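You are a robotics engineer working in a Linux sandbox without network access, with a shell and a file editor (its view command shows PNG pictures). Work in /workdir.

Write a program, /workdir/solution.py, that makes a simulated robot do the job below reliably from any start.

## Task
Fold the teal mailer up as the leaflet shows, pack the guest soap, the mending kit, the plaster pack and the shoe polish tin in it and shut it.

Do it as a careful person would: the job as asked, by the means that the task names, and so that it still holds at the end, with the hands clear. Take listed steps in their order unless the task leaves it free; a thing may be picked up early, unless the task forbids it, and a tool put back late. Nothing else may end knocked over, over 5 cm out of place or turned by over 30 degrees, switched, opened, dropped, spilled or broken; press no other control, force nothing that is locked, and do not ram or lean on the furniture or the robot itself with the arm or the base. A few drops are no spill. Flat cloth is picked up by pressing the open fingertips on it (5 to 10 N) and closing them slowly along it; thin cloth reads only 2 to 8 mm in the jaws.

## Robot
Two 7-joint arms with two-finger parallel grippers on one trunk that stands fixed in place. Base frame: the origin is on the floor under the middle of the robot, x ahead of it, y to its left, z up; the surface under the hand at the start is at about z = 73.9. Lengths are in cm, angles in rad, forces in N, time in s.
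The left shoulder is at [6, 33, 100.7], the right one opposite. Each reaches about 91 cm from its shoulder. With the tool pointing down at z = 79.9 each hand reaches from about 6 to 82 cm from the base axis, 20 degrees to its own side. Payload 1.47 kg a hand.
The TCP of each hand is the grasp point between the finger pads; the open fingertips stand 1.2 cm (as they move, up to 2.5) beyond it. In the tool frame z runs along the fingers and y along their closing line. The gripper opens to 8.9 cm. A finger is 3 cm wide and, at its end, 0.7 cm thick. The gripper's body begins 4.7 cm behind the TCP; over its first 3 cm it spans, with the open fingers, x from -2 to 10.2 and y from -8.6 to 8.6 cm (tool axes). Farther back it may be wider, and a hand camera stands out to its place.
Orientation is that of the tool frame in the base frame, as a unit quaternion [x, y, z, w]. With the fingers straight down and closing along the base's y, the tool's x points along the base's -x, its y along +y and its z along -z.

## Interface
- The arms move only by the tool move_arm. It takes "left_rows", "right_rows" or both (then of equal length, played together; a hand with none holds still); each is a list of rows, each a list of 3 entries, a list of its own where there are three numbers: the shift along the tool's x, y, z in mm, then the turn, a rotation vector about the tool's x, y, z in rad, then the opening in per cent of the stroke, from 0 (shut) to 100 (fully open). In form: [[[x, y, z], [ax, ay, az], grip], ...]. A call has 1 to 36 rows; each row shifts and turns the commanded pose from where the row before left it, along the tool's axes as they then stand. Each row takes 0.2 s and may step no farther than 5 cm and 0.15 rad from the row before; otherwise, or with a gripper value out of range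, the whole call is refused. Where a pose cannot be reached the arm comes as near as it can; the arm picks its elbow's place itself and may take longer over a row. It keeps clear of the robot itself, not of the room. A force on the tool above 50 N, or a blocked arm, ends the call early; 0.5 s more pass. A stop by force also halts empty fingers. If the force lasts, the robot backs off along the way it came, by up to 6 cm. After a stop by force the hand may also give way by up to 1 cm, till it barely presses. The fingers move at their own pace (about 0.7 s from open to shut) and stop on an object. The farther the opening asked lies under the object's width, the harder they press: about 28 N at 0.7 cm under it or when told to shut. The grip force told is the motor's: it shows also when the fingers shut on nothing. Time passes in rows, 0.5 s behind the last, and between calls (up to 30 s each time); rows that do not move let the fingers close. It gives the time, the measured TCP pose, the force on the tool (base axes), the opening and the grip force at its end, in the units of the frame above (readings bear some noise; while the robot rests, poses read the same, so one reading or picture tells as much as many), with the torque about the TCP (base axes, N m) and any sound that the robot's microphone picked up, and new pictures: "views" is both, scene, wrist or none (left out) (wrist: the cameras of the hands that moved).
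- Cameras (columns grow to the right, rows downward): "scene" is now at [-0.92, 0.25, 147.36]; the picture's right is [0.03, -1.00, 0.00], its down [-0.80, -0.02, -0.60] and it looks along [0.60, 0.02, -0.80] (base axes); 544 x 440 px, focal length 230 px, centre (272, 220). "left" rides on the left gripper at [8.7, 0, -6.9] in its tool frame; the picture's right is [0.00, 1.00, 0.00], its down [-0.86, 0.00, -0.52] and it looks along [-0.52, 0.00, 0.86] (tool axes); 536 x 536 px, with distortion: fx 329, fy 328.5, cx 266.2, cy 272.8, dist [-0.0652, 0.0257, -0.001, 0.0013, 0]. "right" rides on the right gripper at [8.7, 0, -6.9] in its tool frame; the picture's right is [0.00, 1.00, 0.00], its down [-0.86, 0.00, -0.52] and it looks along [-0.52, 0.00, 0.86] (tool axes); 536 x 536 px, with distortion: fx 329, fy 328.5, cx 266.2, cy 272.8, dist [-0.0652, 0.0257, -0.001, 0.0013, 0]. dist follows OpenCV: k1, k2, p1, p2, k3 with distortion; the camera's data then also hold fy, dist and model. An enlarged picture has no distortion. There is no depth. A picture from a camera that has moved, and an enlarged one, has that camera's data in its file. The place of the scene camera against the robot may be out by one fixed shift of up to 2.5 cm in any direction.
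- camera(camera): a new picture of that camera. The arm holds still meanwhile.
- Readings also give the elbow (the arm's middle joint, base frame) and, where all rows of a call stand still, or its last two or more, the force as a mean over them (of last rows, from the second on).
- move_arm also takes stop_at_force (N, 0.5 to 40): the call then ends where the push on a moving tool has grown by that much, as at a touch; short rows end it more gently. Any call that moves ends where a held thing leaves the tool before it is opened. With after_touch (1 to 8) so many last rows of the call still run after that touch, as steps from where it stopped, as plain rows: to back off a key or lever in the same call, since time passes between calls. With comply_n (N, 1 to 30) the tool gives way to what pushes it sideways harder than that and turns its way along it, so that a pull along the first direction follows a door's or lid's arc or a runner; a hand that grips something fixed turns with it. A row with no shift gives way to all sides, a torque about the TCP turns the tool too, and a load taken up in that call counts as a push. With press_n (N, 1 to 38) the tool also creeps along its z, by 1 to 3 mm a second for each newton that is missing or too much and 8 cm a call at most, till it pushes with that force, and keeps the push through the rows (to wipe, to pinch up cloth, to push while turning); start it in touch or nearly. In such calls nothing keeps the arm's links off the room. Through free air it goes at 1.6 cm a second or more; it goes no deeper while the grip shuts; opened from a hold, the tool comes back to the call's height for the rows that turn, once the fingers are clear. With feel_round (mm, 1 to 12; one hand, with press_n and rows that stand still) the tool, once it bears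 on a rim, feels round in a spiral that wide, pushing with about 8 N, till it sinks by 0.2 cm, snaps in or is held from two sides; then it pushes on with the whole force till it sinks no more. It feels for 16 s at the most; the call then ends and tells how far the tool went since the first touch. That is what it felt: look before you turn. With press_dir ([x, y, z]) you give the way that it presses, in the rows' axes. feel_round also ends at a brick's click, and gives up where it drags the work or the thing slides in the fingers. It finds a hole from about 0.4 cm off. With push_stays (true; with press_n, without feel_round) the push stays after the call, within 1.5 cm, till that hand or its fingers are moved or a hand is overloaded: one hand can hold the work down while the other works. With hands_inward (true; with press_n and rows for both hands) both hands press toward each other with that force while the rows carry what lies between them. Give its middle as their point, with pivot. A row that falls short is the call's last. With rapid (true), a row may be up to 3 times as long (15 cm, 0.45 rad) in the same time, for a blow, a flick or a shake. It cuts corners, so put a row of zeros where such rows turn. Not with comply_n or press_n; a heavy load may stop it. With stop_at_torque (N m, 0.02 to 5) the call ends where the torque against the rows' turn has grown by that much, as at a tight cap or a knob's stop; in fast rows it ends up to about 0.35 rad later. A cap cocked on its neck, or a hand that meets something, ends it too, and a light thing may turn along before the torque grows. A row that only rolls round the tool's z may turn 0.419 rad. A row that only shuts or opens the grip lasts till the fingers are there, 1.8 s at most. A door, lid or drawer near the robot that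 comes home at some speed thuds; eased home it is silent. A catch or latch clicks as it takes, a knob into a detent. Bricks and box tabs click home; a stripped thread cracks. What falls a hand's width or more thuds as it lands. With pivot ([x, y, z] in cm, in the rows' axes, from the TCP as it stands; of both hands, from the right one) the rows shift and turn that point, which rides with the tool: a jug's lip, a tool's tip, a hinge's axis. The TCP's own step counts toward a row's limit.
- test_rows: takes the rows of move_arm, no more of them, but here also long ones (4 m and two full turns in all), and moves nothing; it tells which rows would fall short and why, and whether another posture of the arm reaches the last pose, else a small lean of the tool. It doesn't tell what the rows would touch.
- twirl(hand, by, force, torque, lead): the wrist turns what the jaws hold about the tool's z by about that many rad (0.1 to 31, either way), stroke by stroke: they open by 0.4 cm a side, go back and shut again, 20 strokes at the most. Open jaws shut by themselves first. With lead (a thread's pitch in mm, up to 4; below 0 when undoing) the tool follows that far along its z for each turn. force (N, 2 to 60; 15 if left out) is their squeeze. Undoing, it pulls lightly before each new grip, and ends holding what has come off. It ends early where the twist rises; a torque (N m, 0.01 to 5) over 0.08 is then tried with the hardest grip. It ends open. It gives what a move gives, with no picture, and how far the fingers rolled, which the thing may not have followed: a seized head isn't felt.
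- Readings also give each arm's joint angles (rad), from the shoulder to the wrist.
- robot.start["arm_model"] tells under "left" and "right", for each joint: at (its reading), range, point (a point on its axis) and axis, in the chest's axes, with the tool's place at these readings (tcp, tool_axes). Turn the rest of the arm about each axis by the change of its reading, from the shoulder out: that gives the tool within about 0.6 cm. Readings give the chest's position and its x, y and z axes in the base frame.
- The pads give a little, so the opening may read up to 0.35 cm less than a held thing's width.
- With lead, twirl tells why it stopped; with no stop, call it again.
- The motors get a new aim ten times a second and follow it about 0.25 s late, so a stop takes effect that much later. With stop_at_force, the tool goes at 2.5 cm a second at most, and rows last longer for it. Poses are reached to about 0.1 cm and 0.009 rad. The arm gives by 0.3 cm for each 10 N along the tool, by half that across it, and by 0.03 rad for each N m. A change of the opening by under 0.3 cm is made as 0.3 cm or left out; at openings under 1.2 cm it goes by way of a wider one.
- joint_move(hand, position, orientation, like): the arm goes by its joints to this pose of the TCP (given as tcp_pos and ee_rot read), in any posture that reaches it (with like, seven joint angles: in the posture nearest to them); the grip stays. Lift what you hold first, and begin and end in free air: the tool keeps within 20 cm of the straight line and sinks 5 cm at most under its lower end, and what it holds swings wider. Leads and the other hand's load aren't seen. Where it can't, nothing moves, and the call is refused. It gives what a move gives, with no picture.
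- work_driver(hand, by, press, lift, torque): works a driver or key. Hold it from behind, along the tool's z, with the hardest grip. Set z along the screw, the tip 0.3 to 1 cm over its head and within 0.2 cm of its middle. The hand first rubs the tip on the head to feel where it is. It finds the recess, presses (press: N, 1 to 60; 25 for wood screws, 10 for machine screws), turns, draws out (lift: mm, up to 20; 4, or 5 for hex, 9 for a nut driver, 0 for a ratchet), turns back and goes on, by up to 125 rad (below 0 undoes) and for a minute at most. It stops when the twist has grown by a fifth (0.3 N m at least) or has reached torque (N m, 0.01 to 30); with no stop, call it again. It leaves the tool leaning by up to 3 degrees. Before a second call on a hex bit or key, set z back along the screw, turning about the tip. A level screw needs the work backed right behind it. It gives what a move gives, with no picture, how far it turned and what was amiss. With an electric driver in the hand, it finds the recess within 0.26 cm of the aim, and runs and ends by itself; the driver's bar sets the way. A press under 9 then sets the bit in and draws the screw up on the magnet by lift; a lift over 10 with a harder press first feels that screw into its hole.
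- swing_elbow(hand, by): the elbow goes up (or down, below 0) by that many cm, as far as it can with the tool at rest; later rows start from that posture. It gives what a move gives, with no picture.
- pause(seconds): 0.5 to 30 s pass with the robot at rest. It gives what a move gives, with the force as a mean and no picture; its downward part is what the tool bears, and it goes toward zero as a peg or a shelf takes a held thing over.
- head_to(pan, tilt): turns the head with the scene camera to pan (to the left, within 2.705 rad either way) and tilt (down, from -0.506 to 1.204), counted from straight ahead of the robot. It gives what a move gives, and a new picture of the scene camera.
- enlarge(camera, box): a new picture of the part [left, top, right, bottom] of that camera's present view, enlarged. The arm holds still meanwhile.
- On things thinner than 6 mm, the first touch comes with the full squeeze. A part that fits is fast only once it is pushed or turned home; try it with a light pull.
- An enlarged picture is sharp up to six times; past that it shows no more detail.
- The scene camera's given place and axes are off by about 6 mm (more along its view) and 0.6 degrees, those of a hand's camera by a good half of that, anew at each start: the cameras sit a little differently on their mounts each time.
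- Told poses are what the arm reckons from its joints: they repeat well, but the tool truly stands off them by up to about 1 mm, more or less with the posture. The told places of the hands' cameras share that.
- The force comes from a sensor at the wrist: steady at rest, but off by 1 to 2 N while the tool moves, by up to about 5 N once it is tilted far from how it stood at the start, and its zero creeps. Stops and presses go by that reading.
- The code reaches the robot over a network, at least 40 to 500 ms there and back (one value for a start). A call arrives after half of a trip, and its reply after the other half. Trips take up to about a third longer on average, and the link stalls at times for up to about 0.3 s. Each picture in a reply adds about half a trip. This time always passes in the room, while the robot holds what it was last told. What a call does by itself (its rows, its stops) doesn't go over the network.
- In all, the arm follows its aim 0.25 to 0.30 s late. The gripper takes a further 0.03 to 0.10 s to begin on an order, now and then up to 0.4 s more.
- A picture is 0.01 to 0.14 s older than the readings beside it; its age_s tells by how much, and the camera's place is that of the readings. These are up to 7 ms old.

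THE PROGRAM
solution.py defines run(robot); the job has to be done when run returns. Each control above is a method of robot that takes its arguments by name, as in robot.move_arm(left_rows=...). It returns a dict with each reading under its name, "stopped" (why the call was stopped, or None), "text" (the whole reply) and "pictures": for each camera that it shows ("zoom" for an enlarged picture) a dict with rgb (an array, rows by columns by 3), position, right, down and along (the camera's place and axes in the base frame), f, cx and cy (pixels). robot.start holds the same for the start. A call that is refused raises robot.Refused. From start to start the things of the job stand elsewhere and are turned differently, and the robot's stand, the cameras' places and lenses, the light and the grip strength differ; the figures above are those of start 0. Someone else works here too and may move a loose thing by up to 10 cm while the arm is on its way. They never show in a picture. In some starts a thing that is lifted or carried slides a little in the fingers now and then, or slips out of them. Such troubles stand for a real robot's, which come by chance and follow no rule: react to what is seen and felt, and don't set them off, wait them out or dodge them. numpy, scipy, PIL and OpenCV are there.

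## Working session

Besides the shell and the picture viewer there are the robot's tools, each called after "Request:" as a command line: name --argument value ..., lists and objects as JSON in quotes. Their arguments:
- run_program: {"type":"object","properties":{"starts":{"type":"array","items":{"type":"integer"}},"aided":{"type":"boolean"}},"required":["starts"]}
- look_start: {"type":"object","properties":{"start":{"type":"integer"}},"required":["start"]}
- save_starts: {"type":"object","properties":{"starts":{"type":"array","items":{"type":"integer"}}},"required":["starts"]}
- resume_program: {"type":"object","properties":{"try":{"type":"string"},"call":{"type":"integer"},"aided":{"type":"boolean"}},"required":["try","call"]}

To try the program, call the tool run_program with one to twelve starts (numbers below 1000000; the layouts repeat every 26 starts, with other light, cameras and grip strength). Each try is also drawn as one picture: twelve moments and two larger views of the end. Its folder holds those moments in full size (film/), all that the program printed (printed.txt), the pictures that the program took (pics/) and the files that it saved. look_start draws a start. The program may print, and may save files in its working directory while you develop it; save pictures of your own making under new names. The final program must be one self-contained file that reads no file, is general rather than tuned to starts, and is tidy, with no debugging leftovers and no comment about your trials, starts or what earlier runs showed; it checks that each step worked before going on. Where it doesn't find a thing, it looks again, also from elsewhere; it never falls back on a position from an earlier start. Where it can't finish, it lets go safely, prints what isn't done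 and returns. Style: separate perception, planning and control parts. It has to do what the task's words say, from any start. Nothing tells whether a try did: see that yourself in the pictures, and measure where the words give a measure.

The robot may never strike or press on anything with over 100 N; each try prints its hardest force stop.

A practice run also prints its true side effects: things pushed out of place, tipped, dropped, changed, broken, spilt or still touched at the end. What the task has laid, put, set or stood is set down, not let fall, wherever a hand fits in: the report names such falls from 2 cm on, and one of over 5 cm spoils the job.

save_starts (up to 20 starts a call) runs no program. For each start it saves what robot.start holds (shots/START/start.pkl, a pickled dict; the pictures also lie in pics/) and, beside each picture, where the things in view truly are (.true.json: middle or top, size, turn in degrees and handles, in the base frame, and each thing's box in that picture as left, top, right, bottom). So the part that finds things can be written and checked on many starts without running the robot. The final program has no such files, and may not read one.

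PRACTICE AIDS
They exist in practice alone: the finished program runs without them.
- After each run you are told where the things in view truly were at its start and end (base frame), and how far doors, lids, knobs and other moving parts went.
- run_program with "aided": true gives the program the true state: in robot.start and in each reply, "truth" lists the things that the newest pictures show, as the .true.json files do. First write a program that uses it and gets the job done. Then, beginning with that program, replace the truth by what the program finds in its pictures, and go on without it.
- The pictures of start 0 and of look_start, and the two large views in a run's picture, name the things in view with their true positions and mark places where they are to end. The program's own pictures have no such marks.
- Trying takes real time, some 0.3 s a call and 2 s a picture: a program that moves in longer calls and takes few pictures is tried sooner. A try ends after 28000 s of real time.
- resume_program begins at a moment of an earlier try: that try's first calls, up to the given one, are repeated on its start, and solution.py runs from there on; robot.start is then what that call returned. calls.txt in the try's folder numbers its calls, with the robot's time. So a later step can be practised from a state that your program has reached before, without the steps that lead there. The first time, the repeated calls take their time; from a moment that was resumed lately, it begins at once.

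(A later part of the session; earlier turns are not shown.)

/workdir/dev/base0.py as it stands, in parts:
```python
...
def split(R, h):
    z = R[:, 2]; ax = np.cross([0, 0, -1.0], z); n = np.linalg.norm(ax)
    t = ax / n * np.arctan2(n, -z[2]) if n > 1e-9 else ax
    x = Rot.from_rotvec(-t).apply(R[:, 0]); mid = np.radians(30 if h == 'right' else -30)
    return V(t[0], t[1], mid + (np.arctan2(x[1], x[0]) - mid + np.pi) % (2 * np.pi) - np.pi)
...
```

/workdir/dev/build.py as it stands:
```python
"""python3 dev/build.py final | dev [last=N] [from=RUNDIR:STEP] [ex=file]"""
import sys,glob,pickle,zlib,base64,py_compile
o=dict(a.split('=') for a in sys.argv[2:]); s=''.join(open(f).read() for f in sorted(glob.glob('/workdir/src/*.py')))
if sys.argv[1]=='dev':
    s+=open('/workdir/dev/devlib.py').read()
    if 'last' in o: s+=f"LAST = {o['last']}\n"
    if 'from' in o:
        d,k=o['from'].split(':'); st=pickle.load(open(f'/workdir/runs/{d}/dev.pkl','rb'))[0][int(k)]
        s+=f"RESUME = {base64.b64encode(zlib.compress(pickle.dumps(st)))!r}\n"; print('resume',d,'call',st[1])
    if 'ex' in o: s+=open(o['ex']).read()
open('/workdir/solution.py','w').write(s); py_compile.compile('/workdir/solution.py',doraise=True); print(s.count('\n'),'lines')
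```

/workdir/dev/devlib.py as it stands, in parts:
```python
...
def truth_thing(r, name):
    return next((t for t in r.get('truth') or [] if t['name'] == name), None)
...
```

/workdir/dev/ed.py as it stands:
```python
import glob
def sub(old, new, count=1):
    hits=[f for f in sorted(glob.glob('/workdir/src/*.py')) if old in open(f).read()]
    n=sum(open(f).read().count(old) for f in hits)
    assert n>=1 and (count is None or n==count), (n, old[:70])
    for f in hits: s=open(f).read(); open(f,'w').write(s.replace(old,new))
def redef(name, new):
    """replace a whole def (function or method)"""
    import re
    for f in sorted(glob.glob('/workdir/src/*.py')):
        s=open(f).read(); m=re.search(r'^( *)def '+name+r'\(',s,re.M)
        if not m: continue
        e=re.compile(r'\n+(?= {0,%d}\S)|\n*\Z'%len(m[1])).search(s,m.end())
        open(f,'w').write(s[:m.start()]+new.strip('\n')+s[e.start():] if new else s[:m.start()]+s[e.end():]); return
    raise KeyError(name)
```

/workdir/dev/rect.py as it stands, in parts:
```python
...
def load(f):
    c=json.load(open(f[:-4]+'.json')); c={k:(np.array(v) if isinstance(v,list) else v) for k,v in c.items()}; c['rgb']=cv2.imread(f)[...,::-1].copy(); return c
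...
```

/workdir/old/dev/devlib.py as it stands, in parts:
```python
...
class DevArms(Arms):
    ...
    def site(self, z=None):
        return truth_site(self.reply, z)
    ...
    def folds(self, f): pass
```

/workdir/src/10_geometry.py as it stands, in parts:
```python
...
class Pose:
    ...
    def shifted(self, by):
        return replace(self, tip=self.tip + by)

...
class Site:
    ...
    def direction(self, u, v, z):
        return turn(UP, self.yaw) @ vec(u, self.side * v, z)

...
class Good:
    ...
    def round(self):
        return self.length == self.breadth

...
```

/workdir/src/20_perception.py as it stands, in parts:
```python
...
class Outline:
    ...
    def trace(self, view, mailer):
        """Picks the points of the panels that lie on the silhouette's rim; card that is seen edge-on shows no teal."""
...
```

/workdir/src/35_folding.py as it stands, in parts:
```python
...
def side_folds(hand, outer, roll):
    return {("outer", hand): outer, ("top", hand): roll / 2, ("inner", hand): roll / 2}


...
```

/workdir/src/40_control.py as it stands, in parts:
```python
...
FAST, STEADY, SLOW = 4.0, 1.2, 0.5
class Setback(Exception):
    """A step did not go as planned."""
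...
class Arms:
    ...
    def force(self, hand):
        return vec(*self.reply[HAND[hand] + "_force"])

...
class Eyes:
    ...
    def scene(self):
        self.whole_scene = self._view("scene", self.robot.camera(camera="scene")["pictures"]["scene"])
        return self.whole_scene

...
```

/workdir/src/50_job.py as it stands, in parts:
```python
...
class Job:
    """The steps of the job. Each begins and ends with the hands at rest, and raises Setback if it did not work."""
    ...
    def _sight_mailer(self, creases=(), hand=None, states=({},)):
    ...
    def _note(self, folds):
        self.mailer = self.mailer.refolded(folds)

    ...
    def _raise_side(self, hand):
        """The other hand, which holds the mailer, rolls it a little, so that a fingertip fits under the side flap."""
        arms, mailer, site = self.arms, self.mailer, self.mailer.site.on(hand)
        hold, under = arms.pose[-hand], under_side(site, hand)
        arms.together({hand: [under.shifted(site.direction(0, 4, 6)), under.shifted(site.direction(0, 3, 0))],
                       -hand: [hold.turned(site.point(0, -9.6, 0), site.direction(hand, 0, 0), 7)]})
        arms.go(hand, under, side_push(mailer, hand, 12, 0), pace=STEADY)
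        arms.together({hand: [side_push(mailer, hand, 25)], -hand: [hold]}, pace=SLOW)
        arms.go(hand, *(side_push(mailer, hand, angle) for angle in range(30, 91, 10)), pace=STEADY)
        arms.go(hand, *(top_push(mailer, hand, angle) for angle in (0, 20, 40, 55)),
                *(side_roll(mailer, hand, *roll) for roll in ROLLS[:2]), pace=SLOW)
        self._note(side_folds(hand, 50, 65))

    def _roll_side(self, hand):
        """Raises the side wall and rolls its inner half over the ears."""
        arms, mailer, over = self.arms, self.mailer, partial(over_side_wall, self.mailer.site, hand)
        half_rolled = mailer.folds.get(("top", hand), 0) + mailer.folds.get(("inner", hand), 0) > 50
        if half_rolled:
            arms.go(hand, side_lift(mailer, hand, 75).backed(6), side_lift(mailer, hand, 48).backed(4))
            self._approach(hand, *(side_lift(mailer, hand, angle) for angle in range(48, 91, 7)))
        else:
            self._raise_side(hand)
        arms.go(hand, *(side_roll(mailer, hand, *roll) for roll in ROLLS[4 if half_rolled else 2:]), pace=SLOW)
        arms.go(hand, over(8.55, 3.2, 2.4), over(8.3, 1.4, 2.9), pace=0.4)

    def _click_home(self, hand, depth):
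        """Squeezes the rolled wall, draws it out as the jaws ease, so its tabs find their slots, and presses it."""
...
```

```bash
cd /workdir; grep ' fit' runs/060_start116/trace.txt | awk '{print $2,$4}' | sort -k2 | head -4 | tr '\n' ' '; dev/t 060_start116 13 | grep _press | cut -c1-120; grep ' s6 ' runs/060_start124/trace.txt | sed -E 's/ ##.*//; s/ s6 (move|join|fit)/ /; s/ t[0-9]+ / /; s/:1([0-9]{3})/:\1/; s/ (TUCK|rIN|rTOP|rOUT|rW)=[-0-9]+//g; s/,73.[0-9]\]/]/; s/the commanded.*//' | grep -v "came\|enla" | head -72 | cut -c1-175
```

```text
s0 m0.24 s0 m0.51 s13 m0.70 s13 m0.71 331  _press_lid:2064 M[51.8,-0.3,73.5]y-1t0 B=91 F=89 LID=80 TUCK=98 lW=92 rIN=86 rTOP=93 rW=91 
333  _press_lid:2066 rF0,0,3w0.00 M[51.8,-0.3,73.5]y-1t0 B=91 F=89 LID=91 TUCK=88 lW=92 rIN=86 rTOP=93 rW=91 
334  _press_lid:2067 M[51.8,-0.3,73.5]y-1t0 B=91 F=89 LID=91 TUCK=88 lW=92 rIN=86 rTOP=93 rW=91 stopped in row 4 (right 
335  _press_lid:2069 M[51.8,-0.3,73.5]y-1t0 B=91 F=89 LID=91 TUCK=88 lW=92 rIN=86 rTOP=93 rW=91 
156  _hold_walls_up:908 lF2,-1,-1w5.02 rF0,0,1w0.00 M[49.2,0.1]y0t0 B=50 LID=-13 lBE=86 lFE=86 
157  _take:608 lF2,-2,-1w5.02 rF-1,0,1w0.00 M[49.2,0.1]y0t0 B=50 LID=-13 lBE=86 lFE=86 
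159 2 m0.83 d0.1,0.1,-0 B=51(50) 0.2s
160  _pinch:617 lF2,-2,-1w5.02 rF0,0,1w0.00 M[49.2,0.1]y0t0 B=50 LID=-13 lBE=86 lFE=86 
161  _approach:624 lF2,-2,-1w5.02 rF0,0,1w0.00 M[49.2,0.1]y0t0 B=50 LID=-13 lBE=86 lFE=86 
162  _pinch:619 lF2,-2,0w0.26 rF0,0,1w0.00 M[49.2,0.2]y0t0 B=51 LID=-12 lBE=86 lFE=86 
163 1 m0.91 d0.2,0.0,-0  0.1s
164  _hold_walls_up:911 lF2,-2,-1w0.26 rF0,0,1w0.00 M[48.9,0.2]y0t0 B=80 F=78 LID=-7 lBE=86 lFE=86 
165  _take:608 lF3,-2,-1w0.26 rF-1,0,1w3.99 M[48.9,0.2]y0t0 F=78 LID=-8 lBE=86 rBE=84 rFE=87 
167 2 m0.95 d0.1,0.0,0  0.2s
168  _pinch:617 lF2,-2,-1w0.26 rF0,0,1w3.99 M[48.9,0.2]y0t0 F=78 LID=-8 lBE=86 rBE=84 rFE=87 
169  _approach:624 lF2,-2,-1w0.26 rF-1,0,1w3.99 M[48.9,0.2]y0t0 B=80 F=78 lBE=86 rBE=84 rFE=87 
170  _pinch:619 lF3,-2,-1w0.26 rF-1,0,1w0.33 M[48.9,0.2]y0t0 B=80 F=78 lBE=86 rBE=91 rFE=91 
171 s6 swin _unpinch:641 lF3,-2,1w0.26 rF-1,-1,1w0.33 M[48.9,0.1]y0t0 B=80 F=78 lBE=86 rBE=91 rFE=90 
172  _unpinch:641 lF2,-2,-1w3.99 rF-1,0,1w0.33 M[48.9,0.2]y0t0 B=80 F=78 LID=-11 rBE=90 rFE=90 
173  _hold_walls_up:916 lF2,0,-1w0.00 rF-1,0,1w0.26 M[48.9,0.2]y0t0 B=80 F=78 LID=-11 lFE=86 rBE=90 rFE=90 
174  _draw_ears:900 lF2,0,-1w0.00 rF-8,-2,19w0.33 M[48.9,0.2]y0t0 B=80 F=78 LID=-11 lFE=86 rBE=93 rFE=93 
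175  _draw_ears:900 lF2,-1,-1w0.00 rF-9,-2,22w0.36 M[48.9,0.2]y0t0 B=81 F=79 LID=-11 lFE=86 rBE=94 rFE=94 
176  _draw_ears:900 lF2,-1,-1w0.00 rF-7,-3,20w0.36 M[48.9,0.2]y0t0 B=82 F=81 LID=-11 lFE=86 rBE=93 rFE=93 
177  _draw_ears:900 lF2,-1,-1w0.00 rF-5,-2,16w0.33 M[48.9,0.2]y0t0 B=87 F=87 LID=-11 lFE=86 rBE=91 rFE=91 
178  _draw_ears:903 lF2,0,-1w0.00 rF0,0,3w0.33 M[48.9,0.2]y0t0 B=87 F=87 LID=-11 lFE=86 rBE=90 rFE=90 
179  _raise_side:838 lF2,-1,-1w0.00 rF-1,0,1w0.33 M[48.6,0.2,74.7]y2t6 B=64 F=87 rBE=88 rFE=89 
180  _raise_side:840 lF1,3,1w0.00 rF-1,-2,1w0.33 M[48.6,0.0,74.7]y1t6 B=64 F=87 lIN=2 lOUT=4 lTOP=2 rBE=89 rFE=90 
181  _raise_side:841 lF2,0,-2w0.00 rF-1,0,1w0.33 M[48.7,0.2]y1t1 B=64 F=87 lIN=7 lOUT=22 lTOP=8 rBE=90 rFE=90 
182  _raise_side:842 lF1,0,-2w0.00 rF-1,0,1w0.26 M[48.7,0.2]y1t0 F=87 lFE=89 lIN=6 lOUT=87 lTOP=6 rBE=89 rFE=90 
183  _raise_side:843 lF1,1,2w6.07 rF-1,-2,2w0.33 M[48.8,0.0]y0t0 F=87 lBE=97 lFE=91 lIN=14 lOUT=90 lTOP=61 rBE=92 rFE=92 
184  _roll_side:856 lF-1,4,10w2.51 rF0,0,1w0.33 M[48.9,0.2]y0t0 F=87 lBE=93 lFE=90 lIN=85 lOUT=90 lTOP=52 rBE=91 rFE=90 
185  _roll_side:857 lF-2,2,9w3.53 rF-1,1,1w0.33 M[48.8,0.2]y0t0 F=87 lBE=89 lFE=89 lIN=110 lOUT=89 lTOP=41 rBE=90 rFE=90 
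186  _click_home:862 lF1,-4,-1w3.00 rF-1,4,0w0.36 M[48.7,0.7]y0t0 F=87 lBE=89 lFE=89 lIN=114 lOUT=90 lTOP=41 rBE=86 rFE=86 
187  _release:749 lF0,-1,0w4.19 rF0,2,0w0.33 M[48.6,0.6]y1t0 lBE=89 lFE=89 lIN=103 lOUT=88 lTOP=38 rBE=86 rFE=87 
188  _release:752 lF0,0,0w4.16 rF-1,0,1w0.33 M[48.6,0.4]y1t0 F=87 lBE=84 lFE=86 lIN=65 lTOP=32 rBE=88 rFE=88 
189  _withdraw:600 lF0,0,-1w4.16 rF-1,0,1w0.33 M[48.6,0.4]y1t0 B=64 F=87 LID=-12 lTOP=32 rBE=88 rFE=89 
190  _release:749 lF0,0,-1w4.16 rF-1,0,0w1.58 M[48.6,0.4]y1t0 B=63 F=79 LID=-12 lTOP=32 rBE=84 rFE=87 
191  _release:752 lF0,0,0w4.16 rF0,0,0w1.58 M[48.6,0.4]y1t0 B=63 F=79 LID=-12 lTOP=32 rBE=84 rFE=87 
192  _withdraw:600 lF0,1,0w4.16 rF-1,0,1w1.58 M[48.6,0.4]y1t0 lBE=84 lFE=86 lIN=65 lOUT=51 lTOP=32 
193  rest:592 lF0,0,0w0.00 rF0,0,1w0.00 M[48.6,0.4]y1t0 lBE=84 lFE=86 lIN=65 lOUT=51 lTOP=32 
194  rest:596 lF0,1,-1w0.00 rF0,0,1w0.00 M[48.6,0.4]y1t0 lBE=84 lFE=86 lIN=65 lOUT=51 lTOP=32 
195  rest:596 lF0,1,0w0.00 rF0,0,0w0.00 M[48.6,0.4]y1t0 lBE=84 lFE=86 lIN=65 lOUT=51 lTOP=32 
197  _hold_walls_up:908 lF2,-1,-1w5.02 rF0,0,1w0.00 M[48.6,0.4]y1t0 B=63 LID=-12 lBE=84 lFE=86 lIN=65 lOUT=51 lTOP=32 
198  _take:608 lF2,-3,-1w5.02 rF0,0,0w0.00 M[48.6,0.4]y1t0 B=63 LID=-12 lBE=84 lFE=86 lIN=65 lOUT=51 lTOP=32 
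200 2 m0.82 d0.1,-0.2,1 B=64(63) 0.3s
201  _pinch:617 lF2,-2,-1w5.02 rF0,0,0w0.00 M[48.6,0.4]y1t0 B=63 LID=-12 lBE=84 lFE=86 lIN=65 lOUT=51 lTOP=32 
202 s6 swin _approach:624 lF2,-2,-1w5.02 rF0,0,1w0.00 M[48.6,0.4]y1t0 B=63 LID=-12 lBE=84 lFE=86 lIN=65 lOUT=51 lTOP=32 
203  _approach:624 lF2,-2,-1w5.02 rF0,0,1w0.00 M[48.6,0.4]y1t0 B=63 F=79 LID=-12 lBE=84 lFE=86 lIN=65 lOUT=51 lTOP=32 
204  _pinch:619 lF2,-2,-1w0.26 rF0,0,1w0.00 M[48.6,0.4]y1t0 B=63 F=79 LID=-12 lBE=84 lFE=86 lIN=65 lOUT=51 lTOP=32 
205 1 m0.92 d0.2,-0.1,0  0.1s
206  _hold_walls_up:911 lF2,-2,-1w0.26 rF0,0,0w0.00 M[48.3,0.3]y2t0 B=81 F=78 LID=-9 lBE=84 lFE=86 lIN=65 lOUT=50 lTOP=32 
207  _take:608 lF2,-2,-1w0.26 rF-1,0,0w4.09 M[48.3,0.3]y2t0 LID=-9 lBE=84 lIN=65 lOUT=50 lTOP=32 rBE=84 rFE=87 
209 2 m0.94 d0.3,-0.1,-1  0.2s
210  _pinch:617 lF3,-2,-1w0.26 rF-1,0,1w4.09 M[48.3,0.3]y2t0 LID=-9 lBE=84 lIN=65 lOUT=50 lTOP=32 rBE=84 rFE=87 
211  _approach:624 lF2,-2,-1w0.26 rF-1,0,1w4.09 M[48.3,0.3]y2t0 lBE=84 lIN=65 lTOP=32 rBE=84 rFE=87 
212  _pinch:619 lF3,-3,-1w0.26 rF-1,1,1w0.33 M[48.3,0.3]y2t0 lBE=84 lIN=65 lTOP=32 rBE=89 rFE=89 
213  _unpinch:641 lF3,-2,-1w3.99 rF-1,0,1w0.33 M[48.4,0.1]y1t0 B=81 F=78 lTOP=32 rBE=90 rFE=90 
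214  _hold_walls_up:916 lF2,0,0w0.00 rF-1,0,1w0.26 M[48.4,0.1]y1t0 B=81 F=78 LID=-11 lFE=86 rBE=90 rFE=90 
215  _draw_ears:900 lF2,0,-1w0.00 rF-8,-2,20w0.36 M[48.4,0.1]y1t0 B=81 F=79 LID=-11 lFE=86 rBE=93 rFE=93 
216  _draw_ears:900 lF1,0,-1w0.00 rF-6,-2,19w0.33 M[48.5,0.2]y1t0 B=83 F=81 LID=-11 lFE=86 rBE=92 rFE=92 
217  _draw_ears:900 lF2,0,-1w0.00 rF-5,-2,18w0.33 M[48.5,0.2]y1t0 B=86 F=84 LID=-11 lFE=86 rBE=92 rFE=92 
218  _draw_ears:900 lF2,0,-1w0.00 rF-5,-2,18w0.33 M[48.5,0.2]y1t0 B=88 F=86 LID=-11 lFE=86 rBE=91 rFE=91 
219  _draw_ears:903 lF1,0,-1w0.00 rF-1,0,4w0.33 M[48.5,0.2]y1t0 B=88 F=86 LID=-11 lFE=86 rBE=90 rFE=90 
220  _roll_side:852 lF2,-1,-1w3.60 rF-2,0,4w0.26 M[48.4,0.2]y1t0 lFE=86 lIN=65 lOUT=50 lTOP=32 rBE=90 rFE=90 
221 s6 swin _approach:624 lF2,-1,-1w3.60 rF-1,0,5w0.33 M[48.4,0.2]y1t0 lFE=86 lIN=65 lOUT=50 lTOP=32 rBE=90 rFE=90 left hand OOR: row 1
222  _approach:624 lF1,1,-1w3.60 rF-1,-1,5w0.26 M[48.4,0.2]y1t0 lBE=89 lFE=89 lIN=71 lOUT=88 lTOP=36 rBE=90 rFE=90 
223  _roll_side:856 lF0,1,2w2.44 rF-1,0,5w0.33 M[48.4,0.1]y1t0 lBE=89 lFE=89 lIN=96 lOUT=88 lTOP=50 rBE=90 rFE=90 
224  _roll_side:857 lF-1,2,2w2.81 rF-1,-1,5w0.33 M[48.4,0.1]y1t0 F=87 lBE=89 lFE=89 lIN=106 lOUT=89 lTOP=54 rBE=90 rFE=90 
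225  _click_home:862 lF0,1,-3w0.92 rF-1,0,5w0.33 M[48.4,0.2]y1t1 lBE=90 lFE=90 lIN=121 lOUT=90 lTOP=58 rBE=90 rFE=90 
226  _click_home:865 lF0,0,-1w1.55 rF-3,1,5w0.33 M[48.4,0.4]y1t0 lBE=90 lFE=90 lIN=118 lOUT=90 lTOP=57 rBE=89 rFE=89 
227  _click_home:866 lF0,1,0w0.00 rF-2,1,5w0.33 M[48.4,0.2]y1t0 lBE=86 lFE=86 lIN=79 lOUT=52 lTOP=35 rBE=89 rFE=89 
228  _click_home:867 lF-7,6,28w0.00 rF0,2,3w0.33 M[48.4,0.2]y1t0 lBE=93 lFE=95 lIN=86 lOUT=53 lTOP=34 rBE=90 rFE=89 
229  _click_home:868 lF0,1,0w0.00 rF-1,0,5w0.33 M[48.4,0.2]y1t0 lBE=86 lFE=86 lIN=71 lOUT=51 lTOP=32 rBE=90 rFE=90 
230  _roll_side:852 lF2,-1,-1w3.63 rF-2,-1,6w0.26 M[48.4,0.1]y1t0 lFE=86 lIN=71 lOUT=51 lTOP=32 rBE=90 rFE=90 
231 s6 swin _approach:624 lF2,-1,-1w3.63 rF-2,0,4w0.33 M[48.4,0.2]y1t0 lFE=86 lIN=71 lOUT=51 lTOP=32 rBE=90 rFE=90 left hand OOR: row 1
232  _approach:624 lF1,1,-1w3.70 rF-1,0,5w0.33 M[48.4,0.1]y1t0 lBE=89 lFE=89 lIN=73 lOUT=87 lTOP=33 rBE=90 rFE=90 
```

```bash
cd /workdir && cat dev/locks.py | cut -c1-260
```

```text
import sys,glob,re
for run in sys.argv[1:]:
  for d in sorted(glob.glob(f'/workdir/runs/{run}*')):
    out={}
    for l in open(d+'/trace.txt'):
        m=re.match(r'(\d+) s([67]) move (_lock_side|_roll\w*|_click_home|_raise_side)',l)
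        if not m: continue
        h='l' if m[2]=='6' else 'r'; g=lambda n:(re.search(r' '+n+r'=(-?\d+)',l) or [0,'?'])[1]
        f=re.search(h+r'F(\S+)w(\S+)',l)
        out[h]=out.get(h,f'@{m[1]}')+f" [{f[1]} w{float(f[2]):.1f} {g(h+'OUT')}/{g(h+'TOP')}/{g(h+'IN')}{' CLICK'*l.split('##')[0].count(' click')}]"
    for h,s in out.items(): print(d.split('/')[-1],h,s[:int(420)])
```

```bash
cd /workdir && cat > dev/earpinch.py <<'E'
import sys,glob,re,numpy as np
for run in sys.argv[1:]:
  for d in sorted(glob.glob(f'/workdir/runs/{run}*/trace.txt')):
    L=[l for l in open(d) if ' s6 move' in l]
    for i,l in enumerate(L):
        if '_draw_ears' in l and '_draw_ears' not in L[i-1]:
            g=lambda l,n:(re.search(r' '+n+r'=(-?\d+)',l) or [0,'?'])[1]
            j=max(k for k in range(i) if '_pinch' in L[k]); p=L[j]
            m=re.search(r'M\[([^\]]*)\]y(-?\d+)',p)
            if not m: continue
            M=np.array(eval(m[1])); y=np.radians(int(m[2])); t=np.array(eval(re.findall(r'\](\[[^\]]*\])g',p)[1]))-M
            u,v=t[0]*np.cos(y)+t[1]*np.sin(y),-t[0]*np.sin(y)+t[1]*np.cos(y)
            e=i
            while '_draw_ears' in L[e+1]: e+=1
            fz=[re.search(r'rF(\S+)w',x)[1] for x in L[i:e+1]]
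            print(d.split('/')[-2].replace('_start',':'),f"u{u:.2f} z{t[2]:.2f} B{g(p,'B')} F{g(p,'F')} n{e-i} {fz[0]} ->B{g(L[e],'B')} F{g(L[e],'F')} ->",*[g(x,'B') for x in L[e+1:e+4]])
E
python3 dev/earpinch.py 047 048 049 050 054 057 058 060
```

```text
047:1 u-0.19 z4.76 B79 F76 n4 -7,-1,18 ->B86 F85 -> 86 ? 86
047:15 u-0.12 z4.49 B80 F78 n3 -7,-2,19 ->B86 F85 -> 86 ? 86
047:16 u-0.21 z4.34 B80 F77 n3 -4,-2,16 ->B86 F84 -> 86 ? 86
047:18 u-0.19 z4.70 B79 F77 n3 -5,-2,16 ->B86 F86 -> 86 ? ?
047:19 u-0.29 z4.70 B81 F78 n4 -6,-2,19 ->B88 F86 -> 88 ? ?
047:21 u-0.18 z4.51 B80 F78 n3 -5,-1,15 ->B86 F86 -> 86 86 86
047:8 u-0.28 z4.59 B81 F78 n4 -7,-2,20 ->B88 F86 -> 88 ? ?
047:9 u-0.20 z4.81 B80 F78 n4 -4,0,15 ->B89 F89 -> 89 ? ?
048:22 u-0.31 z4.55 B80 F78 n3 -5,-1,16 ->B85 F85 -> 85 ? 85
048:23 u-0.20 z4.79 B79 F78 n4 -6,-1,17 ->B87 F88 -> 87 ? ?
048:27 u-0.11 z4.39 B81 F78 n3 -3,-3,14 ->B88 F87 -> 88 ? ?
048:28 u-0.10 z4.62 B80 F76 n4 -4,-2,16 ->B87 F84 -> 87 87 87
048:30 u-0.41 z4.63 B80 F78 n3 -5,-1,15 ->B86 F86 -> 86 ? ?
048:42 u-0.07 z4.65 B80 F77 n4 -5,-2,17 ->B87 F86 -> 87 87 88
048:50 u-0.09 z4.63 B80 F79 n5 -7,-2,18 ->B90 F90 -> 90 ? ?
049:23 u0.12 z4.69 B79 F78 n4 -6,-2,16 ->B85 F86 -> 85 85 85
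049:25 u0.09 z4.60 B81 F77 n3 -4,-2,18 ->B86 F84 -> 86 86 87
049:29 u-0.17 z4.62 B80 F78 n3 -4,-2,13 ->B87 F87 -> 87 ? ?
049:31 u-0.11 z4.53 B80 F78 n3 -4,-2,16 ->B86 F86 -> 86 86 86
049:32 u-0.33 z4.49 B80 F78 n3 -6,-1,15 ->B87 F86 -> 87 ? ?
049:37 u-0.32 z4.62 B80 F77 n5 -5,-2,17 ->B90 F88 -> 90 ? ?
049:39 u-0.09 z4.71 B80 F76 n5 -6,-2,17 ->B87 F84 -> 87 87 87
049:61 u-0.26 z4.57 B80 F77 n3 -4,0,12 ->B86 F85 -> 86 ? ?
050:33 u-0.17 z4.62 B80 F78 n3 -4,-2,15 ->B87 F86 -> 87 ? ?
050:34 u-0.23 z4.54 B81 F77 n3 -5,-2,16 ->B86 F84 -> 87 ? ?
050:34 u-0.09 z4.61 B81 F? n3 -6,-2,17 ->B87 F85 -> 87 87 87
050:36 u-0.07 z4.56 B79 F78 n3 -4,-2,15 ->B85 F85 -> 85 ? ?
050:38 u-0.27 z4.55 B80 F78 n2 -4,-2,12 ->B85 F84 -> 86 ? ?
054:41 u-0.14 z4.53 B80 F77 n3 -8,-1,20 ->B86 F84 -> 86 86 87
054:43 u-0.27 z4.57 B78 F78 n3 -3,-1,14 ->B84 F85 -> 84 ? ?
054:44 u-0.03 z4.59 B81 F78 n3 -4,-1,14 ->B88 F86 -> 88 88 88
054:45 u-0.35 z4.47 B80 F77 n3 -5,-2,18 ->B86 F84 -> 86 ? ?
054:47 u-0.01 z4.50 B80 F78 n3 -7,-3,18 ->B85 F84 -> 86 86 86
054:48 u0.15 z4.59 B79 F80 n4 -6,-3,18 ->B86 F88 -> 86 86 86
054:49 u-0.17 z4.50 B79 F78 n4 -6,-2,18 ->B88 F88 -> 88 ? ?
054:51 u-0.37 z4.74 B81 F80 n4 -6,-2,18 ->B88 F90 -> 88 ? ?
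057:59 u-0.32 z4.46 B80 F77 n3 -6,-2,17 ->B85 F83 -> 85 ? ?
057:60 u-0.09 z4.56 B80 F79 n3 -6,-2,19 ->B86 F86 -> 86 ? 86
057:62 u-0.23 z4.54 B80 F78 n4 -6,-2,15 ->B86 F86 -> 86 ? ?
057:64 u-0.26 z4.77 B79 F78 n5 -5,-1,15 ->B89 F91 -> 89 ? ?
058:85 u-0.33 z4.59 B80 F78 n4 -6,-2,18 ->B87 F87 -> 87 ? ?
058:86 u0.25 z4.41 B81 F79 n3 -5,-2,15 ->B87 F86 -> 87 87 87
058:88 u-0.37 z4.51 B80 F78 n3 -6,-2,18 ->B87 F86 -> 87 ? ?
058:90 u-0.24 z4.50 B81 F77 n4 -4,-1,15 ->B89 F87 -> 89 89 89
058:92 u-0.25 z4.58 B80 F78 n4 -5,-2,16 ->B86 F86 -> 86 ? ?
060:116 u-0.17 z4.65 B80 F78 n4 -7,-3,19 ->B88 F88 -> 88 ? ?
060:124 u-0.14 z4.63 B80 F78 n4 -8,-2,19 ->B87 F87 -> 64 64 64
060:124 u-0.13 z4.50 B? F? n4 -8,-2,20 ->B88 F86 -> ? ? ?
060:124 u-0.20 z4.64 B? F? n4 -7,-2,19 ->B87 F87 -> ? ? ?
060:124 u0.05 z4.50 B? F? n4 -6,-2,20 ->B89 F88 -> 89 ? ?
060:124 u-0.05 z4.77 B81 F? n5 -9,-3,22 ->B90 F89 -> ? ? ?
```

```bash
cd /workdir && for r in 060_start124 060_start116 058_start86; do echo $r; grep ' s6 move' runs/$r/trace.txt | grep -m1 -B7 -A3 _raise_side | sed -n '2p;7,11p' | sed -E 's/ s6 move//; s/ lF.*M\[/ M[/; s/(y-?[0-9]+t[0-9]+).* ## (\[[^#]*g[0-9]+ \[[^#]*g[0-9]+) ##[^#]*##/\1 \2/' | cut -c1-230; done; ls runs/060_start124/film; grep "^221 " runs/060_start124/trace.txt | cut -c1-420
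```

```text
060_start124
173 _hold_walls_up:1916 t355 M[48.9,0.2,73.7]y0t0 [-0.5,0.0,0.4,2.2,0.7,1.1,-2.7][49.93,28.51,91.37]g20 [-0.3,0.5,0.8,2.2,-0.7,0.6,-2.1][48.73,-9.03,78.22]g25 [0.01,-0.12,-0.08] [-0.12,-0.02,-0.05]
178 _draw_ears:1903 t361 M[48.9,0.2,73.6]y0t0 [-0.5,0.0,0.4,2.2,0.7,1.1,-2.7][49.94,28.52,91.33]g20 [-0.3,0.5,0.8,2.2,-0.8,0.6,-2.1][48.83,-8.99,77.44]g25 [0.02,-0.11,-0.12] [-0.02,0.02,0.12]
179 _raise_side:1838 t364 M[48.6,0.2,74.7]y2t6 [-1.2,0.6,1.1,2.4,0.3,0.4,-2.9][48.1,25.81,76.56]g19 [-0.4,0.5,0.8,2.3,-0.7,0.4,-2.1][48.77,-9.55,77.34]g25 [0.13,-0.11,0.04] [-0.08,-0.07,0.0]
180 _raise_side:1840 t365 M[48.6,0.0,74.7]y1t6 [-1.1,0.7,1.1,2.5,0.2,0.3,-2.8][48.14,22.29,76.13]g20 [-0.4,0.5,0.8,2.3,-0.7,0.4,-2.1][48.8,-9.62,77.34]g25 [0.16,0.04,0.1] [-0.05,-0.14,0.0]
181 _raise_side:1841 t367 M[48.7,0.2,73.8]y1t1 [-1.2,0.7,1.2,2.5,0.1,0.4,-2.7][48.13,21.68,78.99]g20 [-0.3,0.5,0.8,2.2,-0.8,0.6,-2.1][48.76,-9.07,77.36]g25 [0.15,-0.11,-0.0] [-0.09,-0.06,0.04]
182 _raise_side:1842 t370 M[48.7,0.2,73.7]y1t0 [-1.1,0.5,1.5,2.4,-0.2,0.5,-2.7][48.21,11.23,86.82]g20 [-0.3,0.5,0.8,2.2,-0.8,0.6,-2.1][48.78,-9.05,77.36]g26 [0.2,0.02,0.13] [-0.07,-0.04,0.04]
060_start116
163 _hold_walls_up:1916 t339 M[51.4,-0.2,73.5]y0t0 [-1.0,0.2,0.8,2.1,0.6,1.0,-2.6][52.65,28.26,91.37]g22 [-0.4,0.6,0.9,2.1,-0.8,0.7,-2.0][51.23,-9.46,78.15]g25 [-0.01,0.04,-0.01] [-0.08,-0.05,-0.05]
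168 _draw_ears:1903 t345 M[51.4,-0.2,73.5]y0t0 [-1.0,0.2,0.8,2.1,0.6,1.0,-2.6][52.65,28.25,91.37]g21 [-0.4,0.6,0.9,2.1,-0.9,0.7,-2.0][51.23,-9.41,77.29]g25 [-0.01,0.03,-0.01] [-0.08,-0.0,0.04]
169 _raise_side:1838 t347 M[51.4,-0.3,74.6]y0t7 [-1.0,0.6,0.9,2.3,0.5,0.5,-3.0][50.67,25.56,76.44]g22 [-0.5,0.6,0.9,2.2,-0.8,0.5,-2.1][51.31,-9.93,77.3]g25 [-0.02,0.03,-0.01] [-0.0,-0.05,0.03]
170 _raise_side:1840 t349 M[51.5,-0.4,74.6]y0t7 [-1.0,0.7,1.0,2.4,0.4,0.4,-2.9][50.71,21.95,76.03]g22 [-0.5,0.6,0.9,2.2,-0.8,0.5,-2.1][51.33,-9.97,77.31]g25 [0.03,0.09,0.07] [0.02,-0.09,0.04]
171 _raise_side:1841 t351 M[51.4,-0.2,73.7]y0t1 [-1.1,0.6,1.1,2.4,0.3,0.4,-2.8][50.69,21.38,78.85]g22 [-0.4,0.6,0.9,2.1,-0.9,0.7,-2.0][51.3,-9.48,77.27]g25 [0.01,-0.02,-0.07] [-0.01,-0.07,0.02]
172 _raise_side:1842 t354 M[51.4,-0.3,73.5]y0t0 [-1.0,0.5,1.3,2.3,-0.2,0.5,-2.7][50.67,10.77,86.6]g22 [-0.4,0.6,0.9,2.1,-0.9,0.7,-2.0][51.29,-9.48,77.26]g25 [0.04,-0.05,-0.02] [-0.02,-0.07,0.01]
058_start86
164 _unpinch:1588 t321 M[48.6,0.1,74.5]y0t0 [-0.8,0.9,0.7,1.9,1.0,1.3,-2.2][56.69,20.19,86.65]g0 [-0.2,0.4,0.7,2.2,-0.6,0.6,-2.2][48.95,-9.15,78.92]g25 [-0.06,0.07,0.02] [0.14,-0.07,-0.18]
169 _draw_ears:1848 t329 M[48.6,0.1,74.4]y1t0 [-0.8,0.0,0.6,2.2,0.7,1.1,-2.7][49.42,28.67,92.21]g23 [-0.2,0.4,0.7,2.2,-0.7,0.6,-2.2][49.08,-9.1,78.21]g25 [-0.02,0.1,-0.07] [0.27,-0.02,0.06]
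170 _raise_side:1783 t331 M[48.6,0.1,75.5]y1t6 [-1.2,0.6,1.1,2.5,0.3,0.4,-2.9][47.59,26.02,77.31]g23 [-0.3,0.4,0.8,2.3,-0.6,0.4,-2.3][49.06,-9.57,78.22]g25 [0.06,0.18,-0.04] [0.24,-0.02,0.05]
171 _raise_side:1785 t332 M[48.6,0.0,75.5]y1t6 [-1.2,0.7,1.1,2.5,0.2,0.3,-2.8][47.69,22.39,76.86]g23 [-0.3,0.4,0.8,2.3,-0.6,0.4,-2.3][49.07,-9.6,78.22]g25 [0.11,0.21,-0.0] [0.25,-0.05,0.05]
172 _raise_side:1786 t334 M[48.6,0.1,74.6]y1t1 [-1.3,0.6,1.2,2.5,0.1,0.4,-2.7][47.6,21.88,79.69]g23 [-0.2,0.4,0.7,2.2,-0.6,0.6,-2.2][49.06,-9.14,78.2]g25 [0.01,0.17,-0.13] [0.25,-0.06,0.05]
173 _raise_side:1787 t338 M[48.4,0.0,74.4]y2t0 [-1.2,0.5,1.5,2.4,-0.2,0.5,-2.7][47.68,11.26,87.46]g23 [-0.2,0.4,0.7,2.2,-0.7,0.6,-2.2][49.03,-9.09,78.18]g25 [-0.06,0.13,-0.06] [0.22,-0.01,0.03]
00_0s.png
01_38s.png
02_59s.png
03_96s.png
04_147s.png
05_219s.png
06_274s.png
07_386s.png
08_534s.png
09_704s.png
10_784s.png
11_875s.png
221 s6 swin _approach:1624 t447 lF2,-1,-1w3.60 rF-1,0,5w0.33 M[48.4,0.2,73.6]y1t0 lFE=86 lIN=65 lOUT=50 lTOP=32 rBE=90 rFE=90 left hand OOR: row 1 ## [-1.5,1.3,1.2,2.5,-0.5,0.5,-3.1][46.94,18.2,81.59]g0 [-0.3,0.5,0.8,2.2,-0.8,0.6,-2.1][48.56,-9.07,77.42]g25 ## gu[37.6,33.0,74.4]y-40t0 me[47.4,44.3,74.3]y-10t0 pl[63.4,-28.9,74.3]y52t0 sh[44.5,-35.8,74.3]y126t0
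```

```bash
cd /workdir && python3 - <<'E'
import glob,re,numpy as np
R=[]
for f in sorted(glob.glob('runs/04[5-9]*/trace.txt')+glob.glob('runs/0[56]*/trace.txt')):
    L=[l for l in open(f) if re.search(r' s[67] move',l)]
    for i,l in enumerate(L):
        if '_roll_side' in l and '_raise_side' in L[i-1] and i+1<len(L):
            h='l' if ' s6 ' in l else 'r'
            F=lambda l:list(eval(re.search(h+r'F(\S+)w',l)[1])); g=lambda l,n:int((re.search(r' '+h+n+r'=(-?\d+)',l) or [0,-1])[1])
            W=lambda l:float(re.search(h+r'F\S+w(\S+)',l)[1])
            R.append(F(l)+[g(l,'TOP'),g(l,'IN')]+F(L[i+1])+[W(L[i+1]),g(L[i+1],'TOP'),g(L[i+1],'IN')])
            if F(l)[2]>4: print(f[5:18],h,R[-1])
R=np.array(R[:-1]); R=R[R[:,3]>0]; print(len(R)); print(np.percentile(R,(0,5,50,95,100),axis=0).round(1))
E
```

```text
045_start17/t r [0, -1, 6, 98, 41, 1, 1, 2, 2.96, 98, 61]
045_start20/t l [-1, -1, 5, 98, 37, 0, -2, 0, 2.97, 98, 60]
046_start10/t l [0, 0, 6, 98, 38, 0, 0, 2, 2.81, 98, 60]
046_start46/t l [0, 4, 6, 98, 37, 1, 3, 4, 2.92, 99, 59]
046_start46/t r [0, -1, 5, 98, 39, 1, -2, 2, 2.95, 99, 59]
047_start1/tr r [-1, 0, 6, 98, 45, 0, 1, 1, 2.92, 98, 62]
047_start8/tr l [1, 1, 6, 98, 36, 0, 0, 2, 2.88, 98, 59]
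047_start9/tr r [-1, -1, 6, 99, 34, 0, -2, 4, 2.97, 99, 57]
048_start42/t l [-2, 3, 6, 98, 33, 0, 2, 3, 3.0, 98, 58]
048_start42/t r [0, 0, 6, 98, 39, 1, -1, 3, 2.88, 98, 60]
049_start23/t r [0, 0, 6, 98, 38, 0, 1, 1, 2.56, 98, 42]
050_start36/t l [0, -2, 5, 96, 42, 0, -1, 2, 2.81, 96, 64]
054_start41/t l [0, 1, 6, 93, 44, 0, 0, 1, 2.48, 93, 50]
054_start47/t r [0, -1, 5, 99, 40, 0, 0, 0, 2.96, 98, 60]
054_start51/t l [1, 0, 5, 98, 40, 0, -1, 2, 2.8, 98, 62]
057_start60/t l [0, 2, 6, 99, 37, 0, 2, 4, 2.93, 99, 59]
057_start62/t l [0, 2, 6, 98, 40, 0, 2, 4, 2.92, 98, 60]
058_start88/t r [0, 2, 5, 98, 42, 0, 2, 3, 2.88, 98, 63]
058_start90/t l [1, 2, 5, 98, 36, 1, 2, 2, 2.88, 98, 59]
060_start124/ l [-1, 4, 10, 52, 85, -2, 2, 9, 3.53, 41, 110]
109
[[ -2.   -2.    0.   83.   10.   -2.   -2.    0.    2.4  59.    4. ]
 [ -1.   -2.    1.   93.4  32.4  -1.   -1.6   0.4   2.4  93.   38. ]
 [  0.    0.    3.   98.   39.    0.    0.    2.    2.8  98.   60. ]
 [  1.    2.    6.   99.   45.    2.    2.    5.    3.   99.   66.6]
 [  2.    4.    6.   99.   54.    2.    3.    6.    7.2 100.   76. ]]
```

```bash
cd /workdir && python3 - <<'E'
exec(open('dev/ed.py').read())
sub('''-hand: [hold]}, pace=SLOW)
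''','''-hand: [hold]}, pace=SLOW)
        self._note(side_folds(hand, 22, 14))
        if not self.locked:
            self._confirm_back_wall()
''')
sub('''    def _roll_side(self, hand):
''','''    def _confirm_back_wall(self):
        seen, match, _ = self._sight_mailer(states=({"back": 87}, {"back": 60}))
        if match > 0.7 and seen.folds["back"] < 73:
            raise Setback("the back wall's ear has slipped from the jaws")

    def _roll_side(self, hand):
''')
sub('''else 2:]), pace=SLOW)
''','''else 2:]), pace=SLOW)
        if arms.force(hand)[2] > 8 and not half_rolled:
            raise Setback("an ear is in the side wall's way")
''')
E
cat > ex/f3.py <<'E'

# ---- dev: the back ear is left out of the pinch once ----
_ears_grip, _cbw, _seen = ears_grip, Job._confirm_back_wall, []
def _mode():
    c = truth_thing(SPY.start, 'teal mailer'); return 'late' if c['centre'][1] > 3 else 'early'
def ears_grip(mailer, hand):
    g = _ears_grip(mailer, hand)
    return g if _seen else g.shifted(mailer.site.direction(-1.0, 0, 0))
def cbw(job):
    first = not _seen; _seen.append(1)
    if first: print('FAULT', _mode(), SPY.n)
    if not (first and _mode() == 'late'): _cbw(job)
Job._confirm_back_wall = cbw
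E
python3 dev/build.py dev last=7 ex=ex/f3.py; python3 - <<'E'
import glob,json
for s in range(26):
    for f in glob.glob(f'/workdir/shots/{s}/pics/*scene.true.json'):
        print(s,[round(t['centre'][1]) for t in json.load(open(f))['things'] if t['name']=='teal mailer'],end=' ')
E
```

```text
2205 lines
0 [4] 1 [1] 2 [-3] 3 [-7] 4 [8] 5 [1] 6 [1] 7 [-10] 8 [11] 9 [-31] 10 [-9] 11 [8] 12 [3] 13 [-3] 14 [11] 15 [-8] 16 [0] 17 [13] 18 [-6] 19 [2] 20 [6] 21 [-9] 22 [0] 23 [-5] 24 [4] 25 [1] 
```

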